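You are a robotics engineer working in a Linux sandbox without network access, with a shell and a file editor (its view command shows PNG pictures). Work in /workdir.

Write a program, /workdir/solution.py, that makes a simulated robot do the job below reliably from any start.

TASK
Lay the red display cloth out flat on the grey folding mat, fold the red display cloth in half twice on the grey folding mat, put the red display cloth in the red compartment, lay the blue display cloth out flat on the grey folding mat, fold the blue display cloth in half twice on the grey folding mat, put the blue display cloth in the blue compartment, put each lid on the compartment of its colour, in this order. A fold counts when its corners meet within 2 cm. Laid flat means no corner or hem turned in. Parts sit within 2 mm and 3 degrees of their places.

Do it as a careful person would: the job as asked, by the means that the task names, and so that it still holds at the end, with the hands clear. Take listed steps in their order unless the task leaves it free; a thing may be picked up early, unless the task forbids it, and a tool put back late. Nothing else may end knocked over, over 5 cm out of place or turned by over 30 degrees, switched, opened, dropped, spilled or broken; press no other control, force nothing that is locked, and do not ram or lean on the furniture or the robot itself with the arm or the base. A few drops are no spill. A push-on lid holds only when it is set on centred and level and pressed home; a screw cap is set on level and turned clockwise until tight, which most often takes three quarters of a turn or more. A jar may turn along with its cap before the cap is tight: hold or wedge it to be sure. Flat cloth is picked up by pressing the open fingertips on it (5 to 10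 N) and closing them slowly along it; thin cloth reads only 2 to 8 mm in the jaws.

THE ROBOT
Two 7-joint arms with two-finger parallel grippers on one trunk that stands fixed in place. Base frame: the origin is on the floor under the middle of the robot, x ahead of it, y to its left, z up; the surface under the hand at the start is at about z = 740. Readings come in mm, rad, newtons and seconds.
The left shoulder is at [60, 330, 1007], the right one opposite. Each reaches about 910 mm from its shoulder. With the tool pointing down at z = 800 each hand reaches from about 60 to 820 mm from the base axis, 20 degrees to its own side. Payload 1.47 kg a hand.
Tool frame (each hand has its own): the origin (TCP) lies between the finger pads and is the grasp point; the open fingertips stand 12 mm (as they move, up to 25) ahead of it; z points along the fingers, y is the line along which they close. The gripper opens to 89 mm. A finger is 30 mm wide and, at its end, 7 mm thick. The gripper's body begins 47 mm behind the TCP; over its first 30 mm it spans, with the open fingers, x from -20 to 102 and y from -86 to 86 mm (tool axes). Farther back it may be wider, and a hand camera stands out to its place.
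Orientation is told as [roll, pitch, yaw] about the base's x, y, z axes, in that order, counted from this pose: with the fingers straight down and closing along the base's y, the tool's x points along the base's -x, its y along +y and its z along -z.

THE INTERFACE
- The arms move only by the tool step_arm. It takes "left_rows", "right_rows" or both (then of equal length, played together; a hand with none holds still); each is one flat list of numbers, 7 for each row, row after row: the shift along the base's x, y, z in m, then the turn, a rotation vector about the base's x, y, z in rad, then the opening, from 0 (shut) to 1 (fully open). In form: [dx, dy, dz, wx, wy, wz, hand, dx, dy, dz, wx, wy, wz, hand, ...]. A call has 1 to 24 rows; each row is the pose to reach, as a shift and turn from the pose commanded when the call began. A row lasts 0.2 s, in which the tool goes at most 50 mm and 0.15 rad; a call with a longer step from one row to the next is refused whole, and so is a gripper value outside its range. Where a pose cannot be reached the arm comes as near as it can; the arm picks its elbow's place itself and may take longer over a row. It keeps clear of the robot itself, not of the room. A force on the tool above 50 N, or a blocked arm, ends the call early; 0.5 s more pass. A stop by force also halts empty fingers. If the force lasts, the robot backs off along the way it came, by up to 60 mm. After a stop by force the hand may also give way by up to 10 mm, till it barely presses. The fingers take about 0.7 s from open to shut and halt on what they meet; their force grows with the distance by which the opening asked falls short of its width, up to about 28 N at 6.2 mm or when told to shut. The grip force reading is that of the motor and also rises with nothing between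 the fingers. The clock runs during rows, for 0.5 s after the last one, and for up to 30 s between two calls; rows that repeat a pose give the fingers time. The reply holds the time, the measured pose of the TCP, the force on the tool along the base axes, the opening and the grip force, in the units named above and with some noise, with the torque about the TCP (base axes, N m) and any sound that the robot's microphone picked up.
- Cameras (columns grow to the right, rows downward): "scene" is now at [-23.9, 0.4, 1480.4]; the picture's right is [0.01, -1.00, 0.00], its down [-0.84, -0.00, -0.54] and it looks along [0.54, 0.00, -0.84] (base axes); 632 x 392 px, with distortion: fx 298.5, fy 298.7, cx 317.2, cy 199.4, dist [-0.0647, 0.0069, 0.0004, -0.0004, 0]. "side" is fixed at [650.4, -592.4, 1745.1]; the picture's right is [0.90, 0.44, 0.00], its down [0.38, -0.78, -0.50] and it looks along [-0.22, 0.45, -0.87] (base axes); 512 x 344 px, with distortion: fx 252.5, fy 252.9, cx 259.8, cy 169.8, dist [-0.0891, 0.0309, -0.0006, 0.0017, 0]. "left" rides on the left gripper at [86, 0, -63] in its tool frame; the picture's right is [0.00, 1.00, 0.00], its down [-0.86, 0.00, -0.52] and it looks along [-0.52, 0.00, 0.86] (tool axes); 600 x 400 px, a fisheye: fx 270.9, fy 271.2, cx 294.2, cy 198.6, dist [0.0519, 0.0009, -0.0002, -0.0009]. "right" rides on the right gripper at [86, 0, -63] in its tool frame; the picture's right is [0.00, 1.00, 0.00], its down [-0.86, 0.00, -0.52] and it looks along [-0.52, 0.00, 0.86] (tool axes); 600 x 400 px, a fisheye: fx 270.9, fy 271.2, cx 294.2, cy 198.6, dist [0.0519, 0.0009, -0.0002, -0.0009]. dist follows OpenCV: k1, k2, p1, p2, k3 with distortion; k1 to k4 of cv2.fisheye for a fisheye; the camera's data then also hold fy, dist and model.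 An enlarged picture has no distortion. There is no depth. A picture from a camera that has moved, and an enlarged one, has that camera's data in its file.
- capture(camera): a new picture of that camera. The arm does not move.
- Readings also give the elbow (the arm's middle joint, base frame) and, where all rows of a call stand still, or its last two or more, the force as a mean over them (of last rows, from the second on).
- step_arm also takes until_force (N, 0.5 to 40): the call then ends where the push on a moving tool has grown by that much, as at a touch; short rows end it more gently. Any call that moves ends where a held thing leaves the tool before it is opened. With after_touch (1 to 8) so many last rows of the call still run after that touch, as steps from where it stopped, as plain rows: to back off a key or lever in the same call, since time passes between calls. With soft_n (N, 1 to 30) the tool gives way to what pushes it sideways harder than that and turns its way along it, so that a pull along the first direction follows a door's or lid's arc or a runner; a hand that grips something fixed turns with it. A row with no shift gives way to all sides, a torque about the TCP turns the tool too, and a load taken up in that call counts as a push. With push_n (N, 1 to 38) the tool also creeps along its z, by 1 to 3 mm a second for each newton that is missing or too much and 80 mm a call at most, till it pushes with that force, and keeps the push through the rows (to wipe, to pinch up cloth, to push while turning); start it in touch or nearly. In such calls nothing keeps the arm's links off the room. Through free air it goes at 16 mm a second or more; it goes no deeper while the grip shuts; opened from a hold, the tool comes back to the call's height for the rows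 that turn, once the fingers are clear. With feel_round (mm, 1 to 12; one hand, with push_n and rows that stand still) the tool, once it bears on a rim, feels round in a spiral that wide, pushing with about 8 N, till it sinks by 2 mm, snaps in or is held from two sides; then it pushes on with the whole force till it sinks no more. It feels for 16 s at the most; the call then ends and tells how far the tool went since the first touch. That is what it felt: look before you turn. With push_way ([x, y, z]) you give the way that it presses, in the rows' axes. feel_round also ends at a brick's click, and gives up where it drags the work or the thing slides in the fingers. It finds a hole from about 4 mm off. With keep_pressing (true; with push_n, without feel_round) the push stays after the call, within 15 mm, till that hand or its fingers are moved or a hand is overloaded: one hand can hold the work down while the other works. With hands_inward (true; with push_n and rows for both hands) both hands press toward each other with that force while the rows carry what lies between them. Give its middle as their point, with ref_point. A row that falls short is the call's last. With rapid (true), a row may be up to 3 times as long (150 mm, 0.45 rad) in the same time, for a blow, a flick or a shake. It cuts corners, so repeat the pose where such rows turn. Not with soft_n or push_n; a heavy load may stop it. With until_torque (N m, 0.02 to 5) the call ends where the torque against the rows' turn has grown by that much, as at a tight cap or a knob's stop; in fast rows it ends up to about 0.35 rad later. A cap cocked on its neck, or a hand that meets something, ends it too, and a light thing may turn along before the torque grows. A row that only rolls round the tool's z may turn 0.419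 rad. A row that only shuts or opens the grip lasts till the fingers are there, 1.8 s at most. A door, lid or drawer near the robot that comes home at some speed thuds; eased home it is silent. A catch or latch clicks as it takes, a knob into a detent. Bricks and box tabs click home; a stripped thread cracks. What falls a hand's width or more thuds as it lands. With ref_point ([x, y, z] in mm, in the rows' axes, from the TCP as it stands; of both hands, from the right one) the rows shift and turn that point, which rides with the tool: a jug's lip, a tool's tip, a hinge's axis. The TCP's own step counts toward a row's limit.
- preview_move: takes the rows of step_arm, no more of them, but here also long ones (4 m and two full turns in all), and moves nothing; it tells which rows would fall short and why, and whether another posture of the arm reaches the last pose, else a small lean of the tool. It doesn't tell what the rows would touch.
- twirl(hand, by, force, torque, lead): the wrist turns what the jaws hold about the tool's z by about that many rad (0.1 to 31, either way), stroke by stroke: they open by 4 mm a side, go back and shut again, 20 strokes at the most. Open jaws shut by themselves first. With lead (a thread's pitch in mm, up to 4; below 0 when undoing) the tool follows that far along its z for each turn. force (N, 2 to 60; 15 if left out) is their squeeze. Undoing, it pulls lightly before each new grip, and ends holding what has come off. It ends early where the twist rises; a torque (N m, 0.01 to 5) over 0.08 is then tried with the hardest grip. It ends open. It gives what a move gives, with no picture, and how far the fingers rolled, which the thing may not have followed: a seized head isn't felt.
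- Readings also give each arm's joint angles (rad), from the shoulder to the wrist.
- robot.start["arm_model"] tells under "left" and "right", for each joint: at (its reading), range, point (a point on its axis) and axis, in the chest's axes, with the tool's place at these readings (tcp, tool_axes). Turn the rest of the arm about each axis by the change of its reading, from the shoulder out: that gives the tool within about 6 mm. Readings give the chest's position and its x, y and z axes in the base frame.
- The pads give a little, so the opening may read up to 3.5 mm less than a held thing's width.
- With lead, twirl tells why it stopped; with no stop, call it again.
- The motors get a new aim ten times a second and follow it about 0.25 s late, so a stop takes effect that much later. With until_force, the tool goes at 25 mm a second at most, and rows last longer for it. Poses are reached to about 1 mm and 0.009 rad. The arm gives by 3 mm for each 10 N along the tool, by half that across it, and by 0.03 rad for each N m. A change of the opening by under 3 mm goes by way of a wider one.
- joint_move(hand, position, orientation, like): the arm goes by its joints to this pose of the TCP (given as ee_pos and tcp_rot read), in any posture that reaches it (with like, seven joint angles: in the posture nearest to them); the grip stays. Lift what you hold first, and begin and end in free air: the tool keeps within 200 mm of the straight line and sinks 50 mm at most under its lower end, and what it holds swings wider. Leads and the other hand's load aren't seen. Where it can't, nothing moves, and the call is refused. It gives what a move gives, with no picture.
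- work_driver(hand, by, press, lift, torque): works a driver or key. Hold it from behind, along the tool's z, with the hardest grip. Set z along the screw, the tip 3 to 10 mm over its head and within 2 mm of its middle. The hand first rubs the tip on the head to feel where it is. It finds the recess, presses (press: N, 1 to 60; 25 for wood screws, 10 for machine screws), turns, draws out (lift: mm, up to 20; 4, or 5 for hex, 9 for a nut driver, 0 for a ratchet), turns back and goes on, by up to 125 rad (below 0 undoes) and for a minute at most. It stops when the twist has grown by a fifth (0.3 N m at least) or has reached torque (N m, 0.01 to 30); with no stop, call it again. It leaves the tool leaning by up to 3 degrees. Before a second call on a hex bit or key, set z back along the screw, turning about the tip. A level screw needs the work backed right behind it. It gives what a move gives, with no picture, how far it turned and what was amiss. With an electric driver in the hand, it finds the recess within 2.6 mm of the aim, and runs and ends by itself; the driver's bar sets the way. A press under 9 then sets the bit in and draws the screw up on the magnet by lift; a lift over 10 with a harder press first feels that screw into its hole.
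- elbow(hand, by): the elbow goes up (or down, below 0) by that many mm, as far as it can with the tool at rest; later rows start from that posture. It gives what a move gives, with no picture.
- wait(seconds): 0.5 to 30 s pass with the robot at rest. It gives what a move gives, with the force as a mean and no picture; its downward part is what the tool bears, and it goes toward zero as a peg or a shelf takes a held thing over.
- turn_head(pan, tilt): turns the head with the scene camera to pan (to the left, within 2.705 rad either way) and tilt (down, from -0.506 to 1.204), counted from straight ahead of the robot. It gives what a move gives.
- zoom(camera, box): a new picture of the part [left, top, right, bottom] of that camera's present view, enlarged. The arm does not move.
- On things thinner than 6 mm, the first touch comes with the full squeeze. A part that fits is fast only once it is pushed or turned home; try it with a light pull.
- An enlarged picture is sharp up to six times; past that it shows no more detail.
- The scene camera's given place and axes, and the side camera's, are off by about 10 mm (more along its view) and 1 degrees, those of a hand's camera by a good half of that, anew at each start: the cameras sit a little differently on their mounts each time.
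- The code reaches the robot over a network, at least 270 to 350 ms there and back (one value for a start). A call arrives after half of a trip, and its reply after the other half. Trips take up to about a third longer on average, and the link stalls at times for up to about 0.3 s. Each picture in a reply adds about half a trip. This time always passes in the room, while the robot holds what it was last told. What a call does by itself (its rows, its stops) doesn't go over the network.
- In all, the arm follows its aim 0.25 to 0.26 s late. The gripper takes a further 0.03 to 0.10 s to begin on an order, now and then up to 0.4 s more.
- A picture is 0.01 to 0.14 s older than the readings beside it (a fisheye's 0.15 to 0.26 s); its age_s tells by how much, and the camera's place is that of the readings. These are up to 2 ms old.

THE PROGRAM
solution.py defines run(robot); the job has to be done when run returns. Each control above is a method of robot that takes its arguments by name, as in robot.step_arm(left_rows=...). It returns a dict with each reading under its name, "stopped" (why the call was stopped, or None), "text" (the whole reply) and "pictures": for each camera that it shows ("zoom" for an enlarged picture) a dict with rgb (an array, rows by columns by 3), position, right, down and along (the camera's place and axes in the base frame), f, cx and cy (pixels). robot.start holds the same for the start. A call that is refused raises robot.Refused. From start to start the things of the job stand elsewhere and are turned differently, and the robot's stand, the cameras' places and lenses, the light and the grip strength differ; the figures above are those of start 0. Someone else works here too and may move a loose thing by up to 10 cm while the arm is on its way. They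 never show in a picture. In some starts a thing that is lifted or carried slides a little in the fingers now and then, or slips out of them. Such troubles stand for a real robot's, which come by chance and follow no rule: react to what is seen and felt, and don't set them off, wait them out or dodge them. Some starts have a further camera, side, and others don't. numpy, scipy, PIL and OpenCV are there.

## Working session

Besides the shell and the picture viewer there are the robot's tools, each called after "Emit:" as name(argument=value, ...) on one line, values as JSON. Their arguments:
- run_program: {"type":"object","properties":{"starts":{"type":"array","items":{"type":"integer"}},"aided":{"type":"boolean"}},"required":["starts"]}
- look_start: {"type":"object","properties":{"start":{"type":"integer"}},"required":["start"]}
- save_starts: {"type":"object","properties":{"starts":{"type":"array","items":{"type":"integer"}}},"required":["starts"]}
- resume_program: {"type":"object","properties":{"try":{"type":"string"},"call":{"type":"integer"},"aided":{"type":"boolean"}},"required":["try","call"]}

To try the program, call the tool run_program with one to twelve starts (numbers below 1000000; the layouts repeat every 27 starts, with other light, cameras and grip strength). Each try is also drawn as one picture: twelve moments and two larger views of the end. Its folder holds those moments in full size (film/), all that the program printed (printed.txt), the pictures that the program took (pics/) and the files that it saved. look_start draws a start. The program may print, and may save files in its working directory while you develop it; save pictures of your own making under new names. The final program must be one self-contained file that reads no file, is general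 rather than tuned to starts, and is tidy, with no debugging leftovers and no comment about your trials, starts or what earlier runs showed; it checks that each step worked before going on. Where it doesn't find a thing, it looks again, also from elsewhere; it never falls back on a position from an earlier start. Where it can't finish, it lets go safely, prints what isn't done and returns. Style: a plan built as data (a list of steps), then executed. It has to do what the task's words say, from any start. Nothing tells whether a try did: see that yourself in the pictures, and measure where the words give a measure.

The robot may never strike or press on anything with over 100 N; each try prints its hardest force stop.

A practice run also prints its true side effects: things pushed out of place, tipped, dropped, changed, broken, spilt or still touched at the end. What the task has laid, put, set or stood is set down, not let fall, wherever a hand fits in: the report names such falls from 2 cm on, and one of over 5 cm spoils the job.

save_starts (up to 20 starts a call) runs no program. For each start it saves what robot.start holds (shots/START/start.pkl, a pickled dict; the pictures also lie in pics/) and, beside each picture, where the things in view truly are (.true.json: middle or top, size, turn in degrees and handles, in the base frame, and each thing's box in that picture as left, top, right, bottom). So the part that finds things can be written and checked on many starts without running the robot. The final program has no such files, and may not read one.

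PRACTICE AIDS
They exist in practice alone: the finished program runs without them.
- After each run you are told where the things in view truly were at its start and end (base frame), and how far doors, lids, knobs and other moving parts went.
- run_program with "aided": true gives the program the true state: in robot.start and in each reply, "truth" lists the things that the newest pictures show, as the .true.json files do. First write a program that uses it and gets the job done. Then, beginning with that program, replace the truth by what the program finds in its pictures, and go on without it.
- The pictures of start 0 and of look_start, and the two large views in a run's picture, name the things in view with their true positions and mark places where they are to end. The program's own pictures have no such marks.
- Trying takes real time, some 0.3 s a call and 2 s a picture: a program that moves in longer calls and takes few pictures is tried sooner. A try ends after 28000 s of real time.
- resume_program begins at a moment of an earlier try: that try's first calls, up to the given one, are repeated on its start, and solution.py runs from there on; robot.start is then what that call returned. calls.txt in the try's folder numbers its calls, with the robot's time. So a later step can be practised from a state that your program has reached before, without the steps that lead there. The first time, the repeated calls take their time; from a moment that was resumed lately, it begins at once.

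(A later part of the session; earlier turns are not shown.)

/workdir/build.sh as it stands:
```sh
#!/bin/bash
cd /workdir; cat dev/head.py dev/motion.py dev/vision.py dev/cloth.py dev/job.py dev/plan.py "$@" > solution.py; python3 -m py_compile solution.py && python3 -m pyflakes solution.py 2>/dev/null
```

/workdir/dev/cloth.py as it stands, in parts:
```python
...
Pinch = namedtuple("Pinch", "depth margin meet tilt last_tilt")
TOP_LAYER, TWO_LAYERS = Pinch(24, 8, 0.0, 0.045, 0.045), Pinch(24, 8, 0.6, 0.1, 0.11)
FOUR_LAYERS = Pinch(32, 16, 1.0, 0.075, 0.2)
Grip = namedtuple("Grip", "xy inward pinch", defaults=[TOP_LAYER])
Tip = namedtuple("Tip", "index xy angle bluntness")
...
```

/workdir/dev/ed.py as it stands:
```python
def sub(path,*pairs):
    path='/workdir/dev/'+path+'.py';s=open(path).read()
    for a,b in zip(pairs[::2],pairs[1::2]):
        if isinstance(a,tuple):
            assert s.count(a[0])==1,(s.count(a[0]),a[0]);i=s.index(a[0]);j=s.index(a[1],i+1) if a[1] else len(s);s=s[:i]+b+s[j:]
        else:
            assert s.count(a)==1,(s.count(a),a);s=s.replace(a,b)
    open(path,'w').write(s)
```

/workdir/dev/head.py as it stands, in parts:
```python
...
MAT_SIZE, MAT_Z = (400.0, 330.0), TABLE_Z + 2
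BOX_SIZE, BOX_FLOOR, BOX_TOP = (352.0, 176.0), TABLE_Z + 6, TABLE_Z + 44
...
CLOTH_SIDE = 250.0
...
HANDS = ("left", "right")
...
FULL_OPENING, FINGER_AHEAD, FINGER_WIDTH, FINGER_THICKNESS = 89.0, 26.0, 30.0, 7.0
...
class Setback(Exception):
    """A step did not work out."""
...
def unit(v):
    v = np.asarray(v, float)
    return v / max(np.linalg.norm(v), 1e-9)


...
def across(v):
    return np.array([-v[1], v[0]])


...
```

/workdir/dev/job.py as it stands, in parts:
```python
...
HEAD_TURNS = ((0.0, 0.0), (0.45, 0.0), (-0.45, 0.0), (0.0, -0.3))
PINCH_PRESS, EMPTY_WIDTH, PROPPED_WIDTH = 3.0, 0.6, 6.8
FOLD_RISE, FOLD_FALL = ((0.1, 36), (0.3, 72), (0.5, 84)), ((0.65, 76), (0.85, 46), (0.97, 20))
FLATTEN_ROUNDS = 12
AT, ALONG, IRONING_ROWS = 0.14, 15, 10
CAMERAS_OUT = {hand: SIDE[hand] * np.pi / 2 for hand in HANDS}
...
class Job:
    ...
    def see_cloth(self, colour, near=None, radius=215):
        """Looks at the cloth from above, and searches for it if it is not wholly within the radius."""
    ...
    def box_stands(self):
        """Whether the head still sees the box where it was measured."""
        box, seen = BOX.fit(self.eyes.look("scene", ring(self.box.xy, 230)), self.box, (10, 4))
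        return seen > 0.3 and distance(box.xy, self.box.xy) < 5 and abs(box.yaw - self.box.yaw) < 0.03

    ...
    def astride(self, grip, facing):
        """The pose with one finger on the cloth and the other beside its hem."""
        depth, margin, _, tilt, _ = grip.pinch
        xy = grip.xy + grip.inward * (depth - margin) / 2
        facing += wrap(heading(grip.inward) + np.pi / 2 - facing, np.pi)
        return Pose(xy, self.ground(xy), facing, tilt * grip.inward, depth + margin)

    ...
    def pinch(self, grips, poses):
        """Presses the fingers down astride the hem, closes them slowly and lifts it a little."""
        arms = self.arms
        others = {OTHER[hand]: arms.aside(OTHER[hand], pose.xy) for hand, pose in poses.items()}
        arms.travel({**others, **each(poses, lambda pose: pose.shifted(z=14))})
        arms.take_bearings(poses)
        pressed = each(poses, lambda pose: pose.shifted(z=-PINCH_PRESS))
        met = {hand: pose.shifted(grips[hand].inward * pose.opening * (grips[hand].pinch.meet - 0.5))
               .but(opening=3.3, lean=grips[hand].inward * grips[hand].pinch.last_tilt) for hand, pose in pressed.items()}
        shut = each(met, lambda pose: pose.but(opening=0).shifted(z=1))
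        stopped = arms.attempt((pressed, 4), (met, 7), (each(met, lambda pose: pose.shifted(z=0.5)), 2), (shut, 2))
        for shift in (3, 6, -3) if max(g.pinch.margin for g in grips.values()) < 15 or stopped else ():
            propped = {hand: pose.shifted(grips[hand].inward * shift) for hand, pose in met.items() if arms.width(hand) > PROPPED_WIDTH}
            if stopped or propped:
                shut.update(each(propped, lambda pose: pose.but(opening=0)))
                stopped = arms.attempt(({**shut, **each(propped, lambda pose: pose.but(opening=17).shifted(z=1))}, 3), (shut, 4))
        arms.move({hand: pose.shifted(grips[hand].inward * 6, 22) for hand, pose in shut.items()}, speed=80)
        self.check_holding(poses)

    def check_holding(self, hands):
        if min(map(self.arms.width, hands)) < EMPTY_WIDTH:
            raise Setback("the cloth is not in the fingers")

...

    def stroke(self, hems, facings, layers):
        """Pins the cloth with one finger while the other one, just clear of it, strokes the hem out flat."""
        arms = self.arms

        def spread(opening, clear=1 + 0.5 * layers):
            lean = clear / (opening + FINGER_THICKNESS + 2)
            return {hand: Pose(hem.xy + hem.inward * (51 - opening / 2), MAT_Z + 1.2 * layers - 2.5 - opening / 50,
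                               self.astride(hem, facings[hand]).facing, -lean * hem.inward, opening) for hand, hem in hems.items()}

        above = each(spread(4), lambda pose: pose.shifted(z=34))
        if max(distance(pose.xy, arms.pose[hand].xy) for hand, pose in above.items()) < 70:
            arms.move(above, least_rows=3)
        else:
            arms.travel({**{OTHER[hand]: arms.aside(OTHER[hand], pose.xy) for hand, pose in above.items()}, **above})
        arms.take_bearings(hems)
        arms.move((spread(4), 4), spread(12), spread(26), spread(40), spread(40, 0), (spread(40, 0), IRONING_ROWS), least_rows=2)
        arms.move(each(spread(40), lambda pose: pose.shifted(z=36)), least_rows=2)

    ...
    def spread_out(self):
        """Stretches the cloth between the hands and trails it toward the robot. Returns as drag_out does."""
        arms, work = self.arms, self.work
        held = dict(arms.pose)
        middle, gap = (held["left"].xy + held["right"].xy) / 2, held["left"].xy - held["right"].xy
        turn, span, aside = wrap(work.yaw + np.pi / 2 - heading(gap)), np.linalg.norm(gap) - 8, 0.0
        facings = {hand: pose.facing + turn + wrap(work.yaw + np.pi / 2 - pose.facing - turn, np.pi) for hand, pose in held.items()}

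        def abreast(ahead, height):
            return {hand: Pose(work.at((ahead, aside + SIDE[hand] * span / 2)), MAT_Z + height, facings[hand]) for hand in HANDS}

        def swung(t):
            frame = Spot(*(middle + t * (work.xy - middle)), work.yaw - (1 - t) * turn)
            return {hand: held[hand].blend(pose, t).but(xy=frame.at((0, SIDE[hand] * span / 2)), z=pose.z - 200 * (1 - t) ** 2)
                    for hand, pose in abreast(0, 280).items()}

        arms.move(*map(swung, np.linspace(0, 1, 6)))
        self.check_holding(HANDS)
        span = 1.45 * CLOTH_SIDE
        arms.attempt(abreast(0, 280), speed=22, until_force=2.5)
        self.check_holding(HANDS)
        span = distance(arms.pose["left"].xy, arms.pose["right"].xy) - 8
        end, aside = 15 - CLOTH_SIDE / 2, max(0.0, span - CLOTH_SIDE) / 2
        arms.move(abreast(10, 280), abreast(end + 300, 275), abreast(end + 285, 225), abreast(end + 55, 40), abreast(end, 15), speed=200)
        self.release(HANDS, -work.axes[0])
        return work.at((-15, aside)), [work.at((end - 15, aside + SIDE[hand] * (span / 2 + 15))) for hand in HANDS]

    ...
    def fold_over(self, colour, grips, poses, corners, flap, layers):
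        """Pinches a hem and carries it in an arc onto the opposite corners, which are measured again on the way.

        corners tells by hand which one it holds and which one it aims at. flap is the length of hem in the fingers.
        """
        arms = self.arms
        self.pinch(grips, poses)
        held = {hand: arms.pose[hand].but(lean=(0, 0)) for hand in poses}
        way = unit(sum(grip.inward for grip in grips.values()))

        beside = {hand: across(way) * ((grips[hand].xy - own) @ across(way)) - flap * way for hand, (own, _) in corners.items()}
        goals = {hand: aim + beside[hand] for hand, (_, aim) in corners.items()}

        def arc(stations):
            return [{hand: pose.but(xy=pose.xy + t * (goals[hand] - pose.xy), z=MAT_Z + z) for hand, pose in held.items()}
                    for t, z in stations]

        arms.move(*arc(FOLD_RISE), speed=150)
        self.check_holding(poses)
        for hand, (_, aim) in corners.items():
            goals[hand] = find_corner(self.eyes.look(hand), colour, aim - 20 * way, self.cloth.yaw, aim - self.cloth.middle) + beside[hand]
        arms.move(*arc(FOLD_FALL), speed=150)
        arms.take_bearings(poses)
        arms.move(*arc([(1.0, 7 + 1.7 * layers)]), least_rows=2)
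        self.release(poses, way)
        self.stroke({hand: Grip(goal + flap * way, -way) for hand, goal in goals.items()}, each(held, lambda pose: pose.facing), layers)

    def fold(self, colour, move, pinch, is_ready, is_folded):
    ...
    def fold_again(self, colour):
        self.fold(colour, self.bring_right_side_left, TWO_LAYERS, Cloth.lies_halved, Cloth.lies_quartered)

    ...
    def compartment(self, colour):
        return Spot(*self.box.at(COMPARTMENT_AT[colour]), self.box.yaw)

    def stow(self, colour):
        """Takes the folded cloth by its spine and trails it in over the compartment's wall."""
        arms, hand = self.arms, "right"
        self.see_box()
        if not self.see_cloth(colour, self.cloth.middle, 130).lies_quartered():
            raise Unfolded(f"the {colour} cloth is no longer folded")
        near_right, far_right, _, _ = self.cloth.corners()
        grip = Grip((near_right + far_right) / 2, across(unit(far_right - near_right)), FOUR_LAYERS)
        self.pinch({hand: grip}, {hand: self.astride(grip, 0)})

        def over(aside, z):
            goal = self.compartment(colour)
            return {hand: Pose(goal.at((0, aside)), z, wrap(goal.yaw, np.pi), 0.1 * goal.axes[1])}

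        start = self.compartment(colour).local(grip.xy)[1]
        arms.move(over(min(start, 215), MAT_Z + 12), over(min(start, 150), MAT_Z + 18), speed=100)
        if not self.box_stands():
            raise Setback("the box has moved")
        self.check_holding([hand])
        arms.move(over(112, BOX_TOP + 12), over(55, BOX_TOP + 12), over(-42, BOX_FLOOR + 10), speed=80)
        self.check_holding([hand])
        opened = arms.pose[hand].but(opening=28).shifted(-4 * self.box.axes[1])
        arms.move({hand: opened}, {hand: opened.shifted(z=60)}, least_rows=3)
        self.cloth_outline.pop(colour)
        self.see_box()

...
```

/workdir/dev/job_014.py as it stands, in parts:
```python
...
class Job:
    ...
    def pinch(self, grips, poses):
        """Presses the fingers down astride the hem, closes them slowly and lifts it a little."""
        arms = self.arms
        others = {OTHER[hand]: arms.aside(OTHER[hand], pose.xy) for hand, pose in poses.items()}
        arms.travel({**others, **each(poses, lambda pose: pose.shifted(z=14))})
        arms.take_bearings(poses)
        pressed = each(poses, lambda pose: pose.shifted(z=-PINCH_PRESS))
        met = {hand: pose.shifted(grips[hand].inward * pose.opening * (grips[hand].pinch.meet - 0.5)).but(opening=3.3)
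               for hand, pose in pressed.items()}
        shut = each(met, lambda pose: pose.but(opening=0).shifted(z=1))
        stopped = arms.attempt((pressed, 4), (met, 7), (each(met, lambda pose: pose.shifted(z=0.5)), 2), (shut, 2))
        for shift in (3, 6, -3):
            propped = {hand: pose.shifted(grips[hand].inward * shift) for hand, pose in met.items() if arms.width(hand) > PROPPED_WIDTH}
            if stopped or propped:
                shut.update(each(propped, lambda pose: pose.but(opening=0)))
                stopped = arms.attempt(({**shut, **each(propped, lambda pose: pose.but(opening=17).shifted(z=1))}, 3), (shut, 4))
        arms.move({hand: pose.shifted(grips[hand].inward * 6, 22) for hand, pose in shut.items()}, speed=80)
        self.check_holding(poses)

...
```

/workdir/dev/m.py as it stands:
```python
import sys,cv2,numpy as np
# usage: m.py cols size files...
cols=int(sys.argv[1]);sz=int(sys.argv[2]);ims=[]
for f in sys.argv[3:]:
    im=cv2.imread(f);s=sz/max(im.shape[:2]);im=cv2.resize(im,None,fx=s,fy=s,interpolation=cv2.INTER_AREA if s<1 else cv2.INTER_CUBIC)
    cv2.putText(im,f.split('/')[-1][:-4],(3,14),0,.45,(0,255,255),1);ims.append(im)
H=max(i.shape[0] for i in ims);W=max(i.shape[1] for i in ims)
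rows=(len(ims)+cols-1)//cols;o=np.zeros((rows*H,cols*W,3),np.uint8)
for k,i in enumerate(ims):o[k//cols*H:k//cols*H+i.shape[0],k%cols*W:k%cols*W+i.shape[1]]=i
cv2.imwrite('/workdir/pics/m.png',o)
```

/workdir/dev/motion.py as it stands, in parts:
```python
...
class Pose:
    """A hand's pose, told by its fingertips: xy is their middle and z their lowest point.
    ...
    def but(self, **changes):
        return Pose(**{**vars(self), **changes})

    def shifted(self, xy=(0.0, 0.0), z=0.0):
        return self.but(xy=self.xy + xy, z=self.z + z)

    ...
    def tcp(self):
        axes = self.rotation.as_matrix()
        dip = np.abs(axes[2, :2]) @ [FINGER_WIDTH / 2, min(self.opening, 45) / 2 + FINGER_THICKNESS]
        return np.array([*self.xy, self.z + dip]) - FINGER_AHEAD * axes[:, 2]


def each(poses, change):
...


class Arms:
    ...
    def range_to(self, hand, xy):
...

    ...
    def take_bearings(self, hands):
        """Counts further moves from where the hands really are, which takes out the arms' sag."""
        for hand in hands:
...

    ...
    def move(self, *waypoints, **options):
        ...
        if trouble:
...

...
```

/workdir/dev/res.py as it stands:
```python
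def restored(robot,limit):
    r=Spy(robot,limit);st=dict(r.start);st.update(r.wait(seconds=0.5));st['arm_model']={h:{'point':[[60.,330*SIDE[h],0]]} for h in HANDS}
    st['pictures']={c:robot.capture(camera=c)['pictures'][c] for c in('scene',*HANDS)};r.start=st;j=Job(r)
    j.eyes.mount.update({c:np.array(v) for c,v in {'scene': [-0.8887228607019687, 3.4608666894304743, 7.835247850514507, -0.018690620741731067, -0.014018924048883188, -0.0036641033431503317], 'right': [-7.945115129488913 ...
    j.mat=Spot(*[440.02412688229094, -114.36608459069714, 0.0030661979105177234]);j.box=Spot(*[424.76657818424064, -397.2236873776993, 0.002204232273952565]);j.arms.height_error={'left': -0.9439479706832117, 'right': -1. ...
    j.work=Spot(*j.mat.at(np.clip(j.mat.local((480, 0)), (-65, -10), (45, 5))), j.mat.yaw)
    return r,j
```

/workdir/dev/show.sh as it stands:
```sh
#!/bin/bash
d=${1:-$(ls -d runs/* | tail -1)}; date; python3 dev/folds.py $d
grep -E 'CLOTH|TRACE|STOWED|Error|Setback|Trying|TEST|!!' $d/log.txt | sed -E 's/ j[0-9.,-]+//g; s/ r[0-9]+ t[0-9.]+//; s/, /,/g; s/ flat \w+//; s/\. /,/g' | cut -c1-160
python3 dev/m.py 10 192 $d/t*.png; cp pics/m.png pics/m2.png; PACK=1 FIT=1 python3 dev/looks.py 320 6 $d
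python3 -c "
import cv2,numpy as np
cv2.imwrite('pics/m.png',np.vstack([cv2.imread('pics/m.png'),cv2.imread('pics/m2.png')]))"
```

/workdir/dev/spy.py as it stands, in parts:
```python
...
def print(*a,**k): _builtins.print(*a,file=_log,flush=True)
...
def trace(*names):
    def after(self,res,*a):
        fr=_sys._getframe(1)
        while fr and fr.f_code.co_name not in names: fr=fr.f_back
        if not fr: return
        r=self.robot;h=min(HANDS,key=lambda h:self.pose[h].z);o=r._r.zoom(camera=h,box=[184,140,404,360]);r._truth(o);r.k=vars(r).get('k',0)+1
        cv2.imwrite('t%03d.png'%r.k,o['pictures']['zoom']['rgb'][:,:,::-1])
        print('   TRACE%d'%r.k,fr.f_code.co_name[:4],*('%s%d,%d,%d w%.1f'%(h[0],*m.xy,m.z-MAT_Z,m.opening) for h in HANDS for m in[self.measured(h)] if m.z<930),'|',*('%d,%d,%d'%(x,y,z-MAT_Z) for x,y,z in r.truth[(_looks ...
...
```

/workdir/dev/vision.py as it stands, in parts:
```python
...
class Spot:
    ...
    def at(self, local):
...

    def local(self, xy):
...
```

```bash
cd /workdir/dev; python3 - <<'E'
from ed import sub
sub('motion','''        return np.array([*self.xy, self.z + dip]) - FINGER_AHEAD * axes[:, 2]''','''        drawn_back = (self.opening - 18) ** 2 / 390
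        return np.array([*self.xy, self.z + dip]) - (FINGER_AHEAD - drawn_back) * axes[:, 2]''')
sub('cloth',('TOP_LAYER, TWO_LAYERS =','Grip = namedtuple'),'''TOP_LAYER, TWO_LAYERS = Pinch(24, 8, 0.0, 0.03, 0.04), Pinch(38, 8, 0.6, 0.035, 0.08)
PLEAT = Pinch(18, 18, 0.5, 0.0, 0.0)
''')
sub('job','PINCH_PRESS, EMPTY_WIDTH, PROPPED_WIDTH = 3.0, 0.6, 6.8','EMPTY_WIDTH, PROPPED_WIDTH = 0.6, 6.8',
'''        pressed = each(poses, lambda pose: pose.shifted(z=-PINCH_PRESS))''','''        pressed = {hand: pose.shifted(z=-2 - arms.range_to(hand, pose.xy) / 130) for hand, pose in poses.items()}''',
'(met, 7)','(met, max(pose.opening for pose in poses.values()) / 4)',
'(3, 6, -3) if max(g.pinch.margin for g in grips.values()) < 15 or stopped else ():','(3, 6, -3):',
'AT, ALONG, IRONING_ROWS = 0.14, 15, 10','AT, ALONG, IRONING_ROWS = 0.33, 15, 5',
'def stroke(self, hems, facings, layers):','def stroke(self, hems, facings, layers, length=40):',
'(51 - opening / 2), MAT_Z + 1.2 * layers - 2.5 - opening / 50,','(length + 11 - opening / 2), MAT_Z + 1.2 * layers - 3,',
'spread(26), spread(40), spread(40, 0), (spread(40, 0), IRONING_ROWS)','spread(26), spread(length), spread(length, 0),\n                  (spread(length, 0), IRONING_ROWS)',
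'each(spread(40), lambda','each(spread(length), lambda',
'each(held, lambda pose: pose.facing), layers)','each(held, lambda pose: pose.facing),\n                    layers, flap + 17)',
'(-65, -10), (45, 5)','(-55, -10), (35, 5)','end, aside = 15 - CLOTH_SIDE / 2','end, aside = 22 - CLOTH_SIDE / 2',
('        grip = Grip((near_right + far_right) / 2','        self.cloth_outline.pop'),'''        spine = unit(far_right - near_right)
        grip = Grip((near_right + far_right) / 2 + 9 * across(spine), spine, PLEAT)
        self.pinch({hand: grip}, {hand: self.astride(grip, np.pi / 2)})

        def over(aside, z):
            goal = self.compartment(colour)
            return {hand: Pose(goal.at((0, aside)), z, goal.yaw + np.pi / 2)}

        start = self.compartment(colour).local(grip.xy)[1]
        arms.move(over(min(start, 215), MAT_Z + 10), over(min(start, 150), MAT_Z + 14), speed=100)
        if not self.box_stands():
            raise Setback("the box has moved")
        self.check_holding([hand])
        arms.move(over(120, BOX_TOP + 16), over(0, BOX_TOP + 26), over(-40, BOX_TOP + 15), over(-54, BOX_FLOOR + 25),
                  over(-54, BOX_FLOOR + 6), speed=100)
        self.check_holding([hand])
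        opened = arms.pose[hand].but(opening=36).shifted(z=-2)
        arms.move(({hand: opened}, 6), ({hand: opened.shifted(z=60)}, 3))
''')
E
cd ..; python3 dev/mock.py | cut -c1-100 | grep -v '^ '; cat > dev/exp6.py <<'E'
trace('fold_over','stow')
def run(robot):
    r,j=restored(robot,700);a=j.arms;see=lambda:j.see_cloth('red',j.cloth.middle)
    for h in HANDS: a.height_error[h]+=.37
    a.take_bearings(HANDS)
    try:
        c=j.see_cloth('red',j.work.xy);j.fold_again('red');j.stow('red')
    except BaseException: print(_tb.format_exc())
E
sed -i 's/box=\[184,140,404,360\]/box=[134,50,454,370]/' dev/spy.py; ./build.sh dev/spy.py dev/res.py dev/exp6.py
```

```text
(440, 86) ok 648
(490, -64) ok 731
(640, 86) ok 655
(640, 36) ok 652
(590, -64) ok 733
(440, -114) ok 722
(540, -14) ok 736
```

Emit:
resume_program(try="018_start14", call=82, aided=true)

```text
start 14: the program ran to its end; ended at 325 s after 56 calls; force stops 0; side effects: none; picture: runs/021_start14/film.png
truly, at the start (base frame, mm): red display cloth middle [364.0, 158.0, 758.0], its own corners [[410.0, 174.0, 743.0], [441.0, 124.0, 753.0], [321.0, 41.0, 744.0], [348.0, 232.0, 761.0]], 27% lying open; grey folding mat top [440.0, -114.0, 742.0], turned -90.0 degrees; red compartment top [337.0, -397.0, 746.0], turned -90.0 degrees; blue display cloth middle [606.0, 197.0, 759.0], its own corners [[587.0, 214.0, 742.0], [613.0, 260.0, 742.0], [709.0, 243.0, 743.0], [636.0, 126.0, 741.0]], 22% lying open; blue compartment top [513.0, -397.0, 746.0], turned -90.0 degrees; red box lid middle [589.0, -642.0, 756.0], turned -169.0 degrees; blue box lid middle [351.0, -633.0, 756.0], turned -167.0 degrees; cloth box middle [425.0, -397.0, 762.0], turned -90.0 degrees
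truly, at the end (base frame, mm): red display cloth middle [332.0, -399.0, 751.0], its own corners [[273.0, -343.0, 747.0], [269.0, -340.0, 758.0], [272.0, -337.0, 758.0], [272.0, -339.0, 755.0]], 26% lying open; grey folding mat top [440.0, -114.0, 742.0], turned -90.0 degrees; red compartment top [337.0, -397.0, 746.0], turned -90.0 degrees; blue display cloth middle [606.0, 197.0, 759.0], its own corners [[587.0, 214.0, 742.0], [613.0, 260.0, 742.0], [709.0, 243.0, 743.0], [636.0, 126.0, 741.0]], 22% lying open; blue compartment top [513.0, -397.0, 746.0], turned -90.0 degrees; red box lid middle [589.0, -642.0, 756.0], turned -169.0 degrees; blue box lid middle [351.0, -633.0, 756.0], turned -167.0 degrees; cloth box middle [425.0, -397.0, 762.0], turned -90.0 degrees
```

```bash
cd /workdir; dev/show.sh
```

```text
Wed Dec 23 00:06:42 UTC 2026
14 3:H16,6 18:Q16/6 22:Q16/6
   CLOTH red spread 0.52 sides [128,263,128,258.] cut [2,2,3,4.] TRUE 0.51 757.0 [[364,30,743],[386,-224,743],[389,-219,745],[370,27,757]]
   TRACE1 fold r427,-203,14 w45.8 | 364,30,1 386,-224,1 389,-219,3 370,27,15
   TRACE2 fold r431,-202,0 w7.2 | 364,20,1 397,-220,12 395,-214,14 369,17,15
   TRACE3 fold r430,-198,0 w7.1 | 364,20,1 399,-221,8 398,-210,20 369,18,15
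   TRACE4 fold r430,-194,0 w6.3 | 364,20,1 401,-219,6 397,-207,20 369,18,15
   TRACE5 fold r426,-190,15 w5.9 | 364,20,1 395,-213,22 394,-204,32 369,18,15
   TRACE6 fold r415,-92,82 w5.9 | 364,20,1 382,-114,91 382,-106,99 369,18,15
   TRACE7 fold r408,-6,18 w5.9 | 364,20,1 375,-28,24 375,-19,34 367,19,13
   TRACE8 fold r406,0,13 w5.9 | 364,20,1 373,-21,20 372,-12,30 367,19,13
   TRACE9 fold r405,11,54 w16.0 | 364,20,1 363,17,21 365,20,18 367,19,12
   TRACE10 fold r409,-25,36 w3.3 | 364,20,1 363,17,21 365,20,18 367,19,12
   TRACE11 fold r406,-3,3 w49.7 | 364,19,1 362,22,16 367,23,13 367,20,10
   TRACE12 fold r405,-3,35 w51.8 | 363,20,1 359,21,16 364,22,14 365,20,10
   CLOTH red spread 0.27 sides [131,132,132,131.] cut [3,2,3,1.] TRUE 0.26 761.0 [[363,20,743],[359,21,758],[364,22,756],[365,20,752]]
   TRACE13 stow | 363,20,1 359,21,16 364,22,14 365,20,10
   TRACE14 stow | 363,20,1 359,21,16 364,22,14 365,20,10
   CLOTH red spread 0.27 sides [132,132,133,131.] cut [3,2,4,2.] TRUE 0.26 761.0 [[363,20,743],[359,21,758],[364,22,756],[365,20,752]]
   TRACE15 stow r441,-85,14 w35.7 | 363,20,1 359,21,16 364,22,14 365,20,10
   TRACE16 stow r445,-83,3 w4.2 | 364,11,1 360,9,16 364,12,16 367,10,12
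   TRACE17 stow r448,-85,16 w4.2 | 368,7,1 363,6,16 368,9,16 370,7,11
   TRACE18 stow r337,-248,13 w4.2 | 296,-131,1 291,-129,16 297,-128,16 297,-131,11
   TRACE19 stow r338,-451,10 w4.0 | 274,-345,5 269,-344,15 272,-341,16 272,-343,13
   TRACE20 stow r338,-453,67 w36.3 | 273,-343,5 269,-340,16 272,-337,16 272,-339,13
   TRACE21 stow | 273,-343,5 269,-340,16 272,-337,16 272,-339,13
```

View /workdir/pics/m.png

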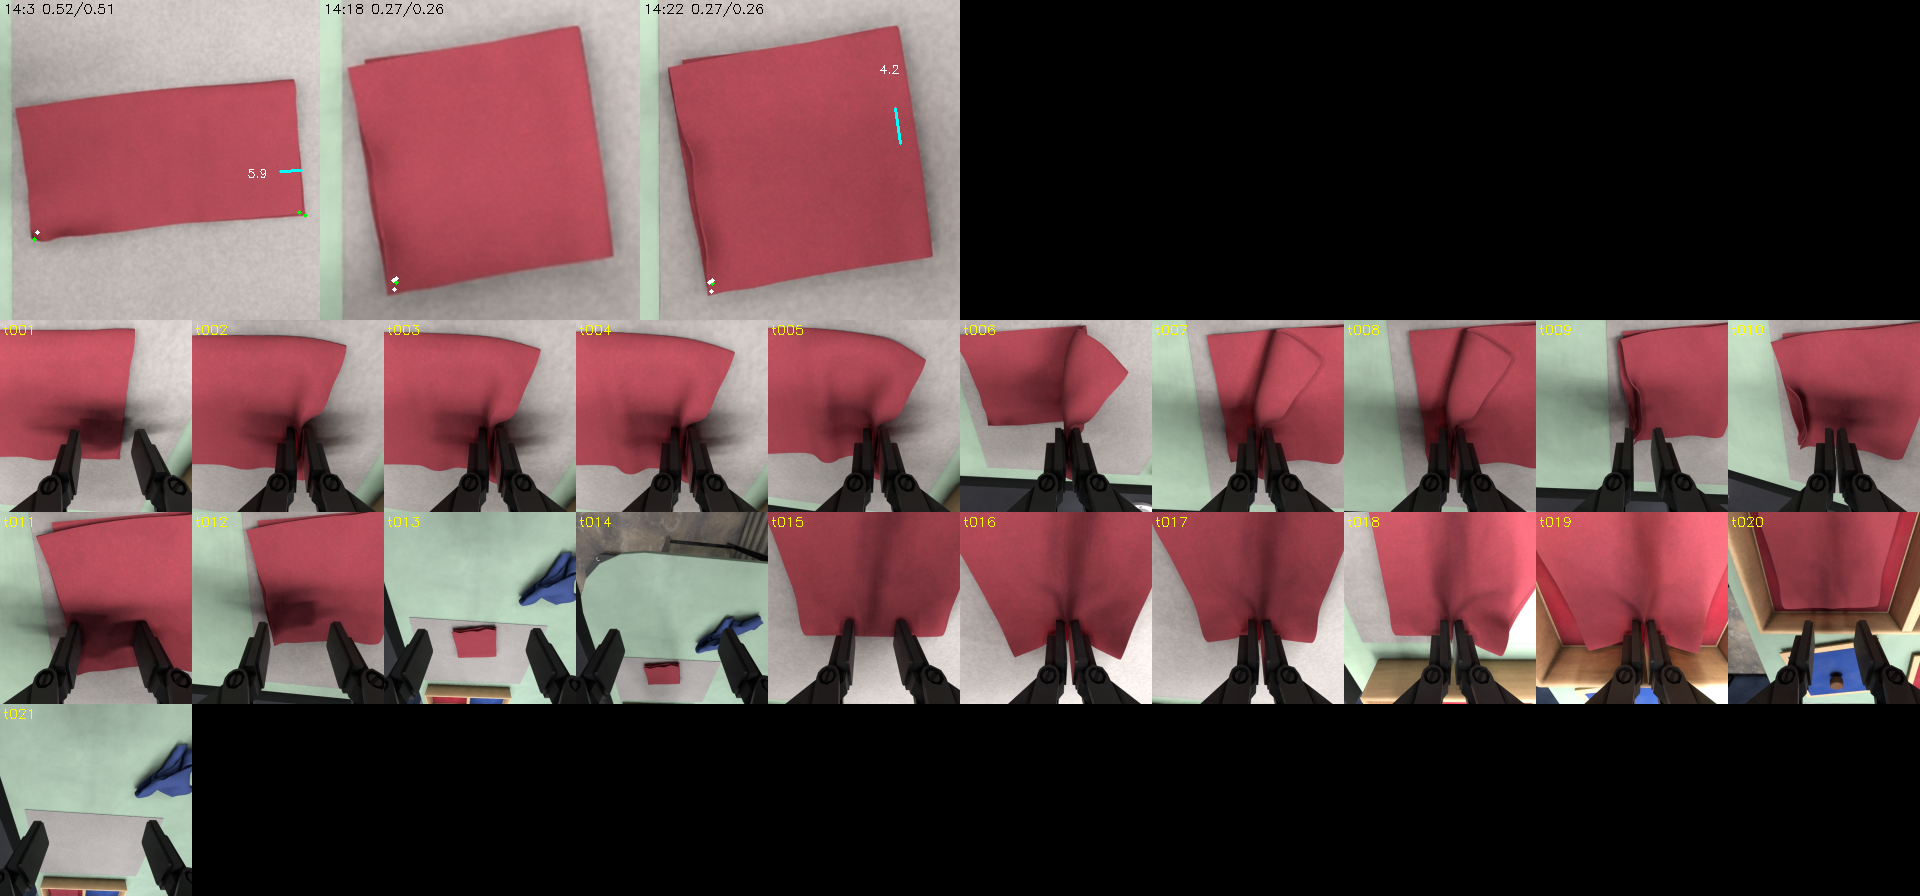

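```bash
cd /workdir; wc -l dev/*.py; cat dev/head.py dev/motion.py
```

```text
    10 dev/aim.py
   119 dev/cloth.py
     8 dev/ed.py
    70 dev/exp1.py
    45 dev/exp2.py
    11 dev/exp3.py
    23 dev/exp4.py
    19 dev/exp5.py
     8 dev/exp6.py
     7 dev/exp7.py
    21 dev/folds.py
    71 dev/head.py
   521 dev/job.py
   424 dev/job_008.py
   503 dev/job_014.py
    79 dev/lib0.py
    28 dev/lib7.py
    24 dev/looks.py
    10 dev/m.py
    18 dev/mkres.py
    39 dev/mock.py
   227 dev/motion.py
   156 dev/motion_old.py
    35 dev/plan.py
     8 dev/res.py
    14 dev/sheet.py
    98 dev/spy.py
    12 dev/stat1.py
    14 dev/t1.py
    13 dev/t2.py
    19 dev/t3.py
    10 dev/t4.py
   337 dev/vision.py
  3001 total
"""Flattens, folds and boxes two display cloths, then puts the lids on their compartments.

Lengths are in mm and angles in rad, in the robot's base frame.
"""
from collections import Counter, namedtuple
from contextlib import suppress
from copy import copy
from itertools import combinations, permutations, product

import cv2
import numpy as np
from scipy.ndimage import gaussian_filter1d, minimum_filter1d
from scipy.optimize import least_squares
from scipy.spatial.distance import cdist
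from scipy.spatial.transform import Rotation

# The things of the job
COLOURS = ("red", "blue")
TABLE_Z = 740.0
MAT_SIZE, MAT_Z = (400.0, 330.0), TABLE_Z + 2
BOX_SIZE, BOX_FLOOR, BOX_TOP = (352.0, 176.0), TABLE_Z + 6, TABLE_Z + 44
COMPARTMENT_SIDE, COMPARTMENT_AT = 164.0, {"red": (-88.0, 0.0), "blue": (88.0, 0.0)}
INLAY_SIDE, LID_THICKNESS, PLUG_DEPTH = 149.0, 12.0, 6.0
CLOTH_SIDE = 250.0
CLEAR_Z = TABLE_Z + 95

# The robot
HANDS = ("left", "right")
SIDE = {"left": 1.0, "right": -1.0}
OTHER = {"left": "right", "right": "left", "red": "blue", "blue": "red"}
FULL_OPENING, FINGER_AHEAD, FINGER_WIDTH, FINGER_THICKNESS = 89.0, 26.0, 30.0, 7.0
CAMERA_AT = np.array([86.0, 0.0, -63.0])
CAMERA_AXES = np.array([[0.0, 1.0, 0.0], [-0.857, 0.0, -0.516], [-0.516, 0.0, 0.857]])
WRIST_BEHIND, WRIST_ASIDE, WRIST_REACH, WRIST_ROLL = 247.0, 76.0, 634.0, 2.55
NEAREST_REACH, WOUND_UP = 265.0, 0.7
HAND_BALLS = np.array([[0, 0, 5, 32], [0, 35, -55, 32], [0, -35, -55, 32], [0, 0, -110, 54], [0, 0, -165, 54],
                       [0, 0, -215, 54], [0, 0, -265, 62], [86, 0, -63, 26], [66, 0, -105, 24], [-62, 0, -150, 28]])
ROW_TIME, ROW_TURN, ROWS_PER_CALL = 0.2, 0.14, 24


class Setback(Exception):
    """A step did not work out."""


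class Unfolded(Setback):
    """The cloth has lost its shape and has to be laid out anew."""


def unit(v):
    v = np.asarray(v, float)
    return v / max(np.linalg.norm(v), 1e-9)


def distance(a, b):
    return float(np.linalg.norm(np.subtract(a, b)))


def heading(v):
    return float(np.arctan2(v[1], v[0]))


def towards(angle):
    return np.array([np.cos(angle), np.sin(angle)])


def across(v):
    return np.array([-v[1], v[0]])


def wrap(angle, period=2 * np.pi):
    return (angle + period / 2) % period - period / 2


# ---------------------------------------------------------------- moving

class Pose:
    """A hand's pose, told by its fingertips: xy is their middle and z their lowest point.

    facing is the bearing of the camera's side of the hand, counted on without wrapping; the fingers close across it.
    lean is the way the fingers point off the vertical, and its length is the angle.
    """

    def __init__(self, xy, z, facing, lean=(0.0, 0.0), opening=0.0):
        self.xy, self.z, self.facing = np.array(xy, float), float(z), float(facing)
        self.lean, self.opening = np.array(lean, float), float(opening)

    @staticmethod
    def of_tool(tcp, turn, near_facing, opening):
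        fingers = turn.apply([0, 0, 1])
        lean = unit(fingers[:2]) * np.arccos(np.clip(-fingers[2], -1, 1))
        facing = heading((Rotation.from_rotvec([-lean[1], lean[0], 0]) * turn).apply([1, 0, 0]))
        return Pose((0, 0), 0, near_facing + wrap(facing - near_facing), lean, opening).with_point_at(np.zeros(3), tcp)

    def but(self, **changes):
        return Pose(**{**vars(self), **changes})

    def shifted(self, xy=(0.0, 0.0), z=0.0):
        return self.but(xy=self.xy + xy, z=self.z + z)

    def blend(self, other, t):
        return Pose(**{name: value + t * (getattr(other, name) - value) for name, value in vars(self).items()})

    def turned(self, angle, about):
        turn = np.array([towards(angle), across(towards(angle))])
        return self.but(xy=about + (self.xy - about) @ turn, facing=self.facing + angle, lean=self.lean @ turn)

    def with_point_at(self, tool_point, place):
        shift = place - self.tcp - self.rotation.apply(tool_point)
        return self.shifted(shift[:2], shift[2])

    @property
    def rotation(self):
        return Rotation.from_rotvec([self.lean[1], -self.lean[0], 0]) * Rotation.from_euler("xz", [np.pi, self.facing])

    @property
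    def tcp(self):
        axes = self.rotation.as_matrix()
        dip = np.abs(axes[2, :2]) @ [FINGER_WIDTH / 2, min(self.opening, 45) / 2 + FINGER_THICKNESS]
        drawn_back = (self.opening - 18) ** 2 / 390
        return np.array([*self.xy, self.z + dip]) - (FINGER_AHEAD - drawn_back) * axes[:, 2]


def each(poses, change):
    return {hand: change(pose) for hand, pose in poses.items()}


class Arms:
    """Moves the two hands through waypoints, each a dict of poses by hand, and keeps them apart."""

    def __init__(self, robot):
        self.robot = robot
        self.reading = robot.start
        chest = np.array(robot.start["chest position"])
        self.shoulder = {hand: chest + robot.start["arm_model"][hand]["point"][0] for hand in HANDS}
        self.height_error = dict.fromkeys(HANDS, 0.0)
        self.pose = {}
        for hand in HANDS:
            roll = SIDE[hand] * self.reading[hand + "_joint angles"][6]
            self.pose[hand] = self.measured(hand, self.bearing(hand, self.reading[hand + "_ee_pos"][:2]) + roll)

    def bearing(self, hand, xy):
        return heading(xy - self.shoulder[hand][:2])

    def range_to(self, hand, xy):
        return distance(xy, self.shoulder[hand][:2])

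    def width(self, hand):
        return self.reading[hand + "_grip_width"]

    def force(self, hand):
        return np.array(self.reading[hand + "_ft_force"])

    def tool_frame(self, hand):
        turn = Rotation.from_euler("xyz", self.reading[hand + "_tcp_rot"]) * Rotation.from_euler("y", np.pi)
        return np.array(self.reading[hand + "_ee_pos"], float), turn

    def measured(self, hand, near_facing=None, opening=None):
        near_facing = self.pose[hand].facing if near_facing is None else near_facing
        pose = Pose.of_tool(*self.tool_frame(hand), near_facing, self.width(hand) if opening is None else opening)
        return pose.shifted(z=-self.height_error[hand])

    def take_bearings(self, hands):
        """Counts further moves from where the hands really are, which takes out the arms' sag."""
        for hand in hands:
            self.pose[hand] = self.measured(hand, opening=self.pose[hand].opening)

    def overreach(self, hand, pose):
        fingers = pose.rotation.apply([0, 0, 1])
        arm = pose.tcp - WRIST_BEHIND * fingers - self.shoulder[hand]
        along = arm @ fingers
        return np.hypot(along, np.linalg.norm(arm - along * fingers) - WRIST_ASIDE) - WRIST_REACH

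    def reachable(self, hand, pose):
        """The pose, leaning outward as much as the arm needs to get there."""
        outward = towards(self.bearing(hand, pose.xy))
        for _ in range(12):
            missing = self.overreach(hand, pose)
            if missing <= 1:
                return pose
            pose = pose.but(lean=pose.lean + min(missing / 270, 0.2) * outward)
        raise Setback(f"the {hand} hand cannot reach {np.round(pose.tcp)}")

    def can_face(self, hand, pose):
        return abs(pose.facing - self.bearing(hand, pose.xy)) <= WRIST_ROLL

    def clearance(self, poses):
        """The gap between the two hands with their cameras, wrists and forearms."""
        middles = []
        for hand in HANDS:
            balls = poses[hand].tcp + poses[hand].rotation.apply(HAND_BALLS[:, :3])
            wrist = poses[hand].tcp + poses[hand].rotation.apply([0, 0, -WRIST_BEHIND])
            home = unit((self.shoulder[hand] - wrist) * [1, 1, 0])
            middles.append(np.vstack([balls, wrist + np.outer([76, 150], home)]))
        radii = np.r_[HAND_BALLS[:, 3], 60, 60]
        return (cdist(*middles) - radii - radii[:, None]).min()

    def rows(self, waypoints, speed=240.0, least_rows=1):
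        rows = [self.pose]
        for waypoint in waypoints:
            waypoint, fewest = waypoint if isinstance(waypoint, tuple) else (waypoint, least_rows)
            last = rows[-1]
            goal = {hand: self.reachable(hand, pose) for hand, pose in waypoint.items()}
            count = max(fewest, *(distance(pose.tcp, last[hand].tcp) / (speed * ROW_TIME) for hand, pose in goal.items()),
                        *(np.hypot(pose.facing - last[hand].facing, distance(pose.lean, last[hand].lean)) / ROW_TURN
                          for hand, pose in goal.items()))
            for count in int(np.ceil(count)) + np.array([0, 1, 2, 4, 8, 16]):
                leg = [{**last, **{hand: self.reachable(hand, last[hand].blend(pose, (k + 1) / count))
                                   for hand, pose in goal.items()}} for k in range(count)]
                if all((b[hand].rotation * a[hand].rotation.inv()).magnitude() < 0.149 and distance(a[hand].tcp, b[hand].tcp) < 49.9
                       for a, b in zip([last] + leg, leg) for hand in goal):
                    break
            rows += leg
        return rows[1:]

    def keeps_apart(self, rows):
        return min(map(self.clearance, rows), default=0) >= min(0, self.clearance(self.pose) - 2)

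    def play(self, rows, **options):
        """Sends rows to the robot. Returns why they ended early, or None."""
        hands = [hand for hand in HANDS if any(row[hand] is not self.pose[hand] for row in rows)]
        for first in range(0, len(rows), ROWS_PER_CALL):
            part = rows[first:first + ROWS_PER_CALL]
            numbers = {hand + "_rows": [number for row in part for number in self.numbers(hand, row[hand])] for hand in hands}
            self.reading = self.robot.step_arm(**numbers, **options)
            trouble = self.reading["stopped"] or ("out of reach" if "out of reach" in self.reading["text"] else None)
            self.pose = dict(part[-1])
            if trouble or "push_n" in options:
                for hand in hands:
                    self.pose[hand] = self.measured(hand, part[len(part) // 2][hand].facing, part[-1][hand].opening)
            if trouble:
                return trouble
        return None

    def numbers(self, hand, pose):
        start = self.pose[hand]
        turn = (pose.rotation * start.rotation.inv()).as_rotvec()
        return [float(number) for number in (*(pose.tcp - start.tcp) / 1000, *turn, np.clip(pose.opening / FULL_OPENING, 0, 1))]

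    def attempt(self, *waypoints, speed=240.0, least_rows=1, **options):
        """A move that may be stopped. Returns why it was, or None."""
        rows = self.rows(waypoints, speed, least_rows)
        if not self.keeps_apart(rows):
            raise Setback("the hands would meet")
        return self.play(rows, **options)

    def move(self, *waypoints, **options):
        trouble = self.attempt(*waypoints, **options)
        if trouble:
            raise Setback(f"a move ended early: {trouble}")

    def unwind(self, hand):
        """Brings the elbow back over the arm's line if the joints have wound up. The hand ends where it is."""
        joints, pose = self.reading[hand + "_joint angles"], self.pose[hand]
        if abs(joints[2]) > WOUND_UP or abs(joints[4]) > 2 * WOUND_UP or joints[5] < 0:
            bearing = self.bearing(hand, pose.xy - WRIST_BEHIND * pose.lean)
            like = np.array([-SIDE[hand] * bearing, 0, 0, joints[3], 0, 1.2, SIDE[hand] * (pose.facing - bearing)])
            angles = (pose.rotation * Rotation.from_euler("y", -np.pi)).as_euler("xyz")
            with suppress(self.robot.Refused):
                self.reading = self.robot.joint_move(hand=hand, position=pose.tcp.tolist(), orientation=angles.tolist(), like=like.tolist())
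                if self.reading["stopped"]:
                    self.take_bearings([hand])

    def travel(self, goals):
        """Takes hands to their goals above everything on the table, and round each other if need be."""
        for hand in goals:
            if self.pose[hand].opening > 0 and self.pose[hand].z > CLEAR_Z + 80 > goals[hand].z:
                self.unwind(hand)
        risen = {hand: self.pose[hand].but(z=max(self.pose[hand].z, CLEAR_Z)) for hand in goals}
        above = each(goals, lambda pose: pose.but(z=max(pose.z, CLEAR_Z)))
        for apart in (0, 50, 100, 160):
            detour = [{hand: pose.shifted((0, SIDE[hand] * apart)) for hand, pose in poses.items()} for poses in (risen, above)]
            rows = self.rows([risen, *detour, above, goals], least_rows=0)
            if self.keeps_apart(rows):
                trouble = self.play(rows)
                if trouble:
                    raise Setback(f"a move ended early: {trouble}")
                return
        raise Setback("the hands would meet")

    def aside(self, hand, xy):
        """A pose that leaves the room over xy to the other hand. What the hand holds stays level in it."""
        pose = self.pose[hand]
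        place = np.array([np.clip(xy[0], 400, 480), SIDE[hand] * np.clip(SIDE[hand] * xy[1] + 400, 200, 680)])
        if pose.opening == 0:
            return pose.but(xy=place, z=TABLE_Z + 200)
        bearing = self.bearing(hand, place)
        return Pose(place, TABLE_Z + 200, np.clip(pose.facing, bearing - 2, bearing + 2), opening=FULL_OPENING)

    def vantage(self, hand, xy, height, facing, offset=(0.0, 0.0)):
        """A pose with the camera aimed at xy from as nearly above xy + offset as the arm allows, clear of the fingers."""
        outward = towards(self.bearing(hand, xy))
        for short in sorted(range(-240, 500, 20), key=abs):
            slant = short * outward - offset
            lean = 0.28 * towards(facing) + unit(slant) * np.arctan2(np.linalg.norm(slant), height)
            pose = Pose(xy, 0, facing, lean, FULL_OPENING).with_point_at(CAMERA_AT, lifted(xy - slant, TABLE_Z + height))
            if self.overreach(hand, pose) <= -10 and self.range_to(hand, pose.xy - WRIST_BEHIND * lean) >= NEAREST_REACH:
                return pose
        raise Setback(f"the {hand} hand cannot look at {np.round(xy)}")
```

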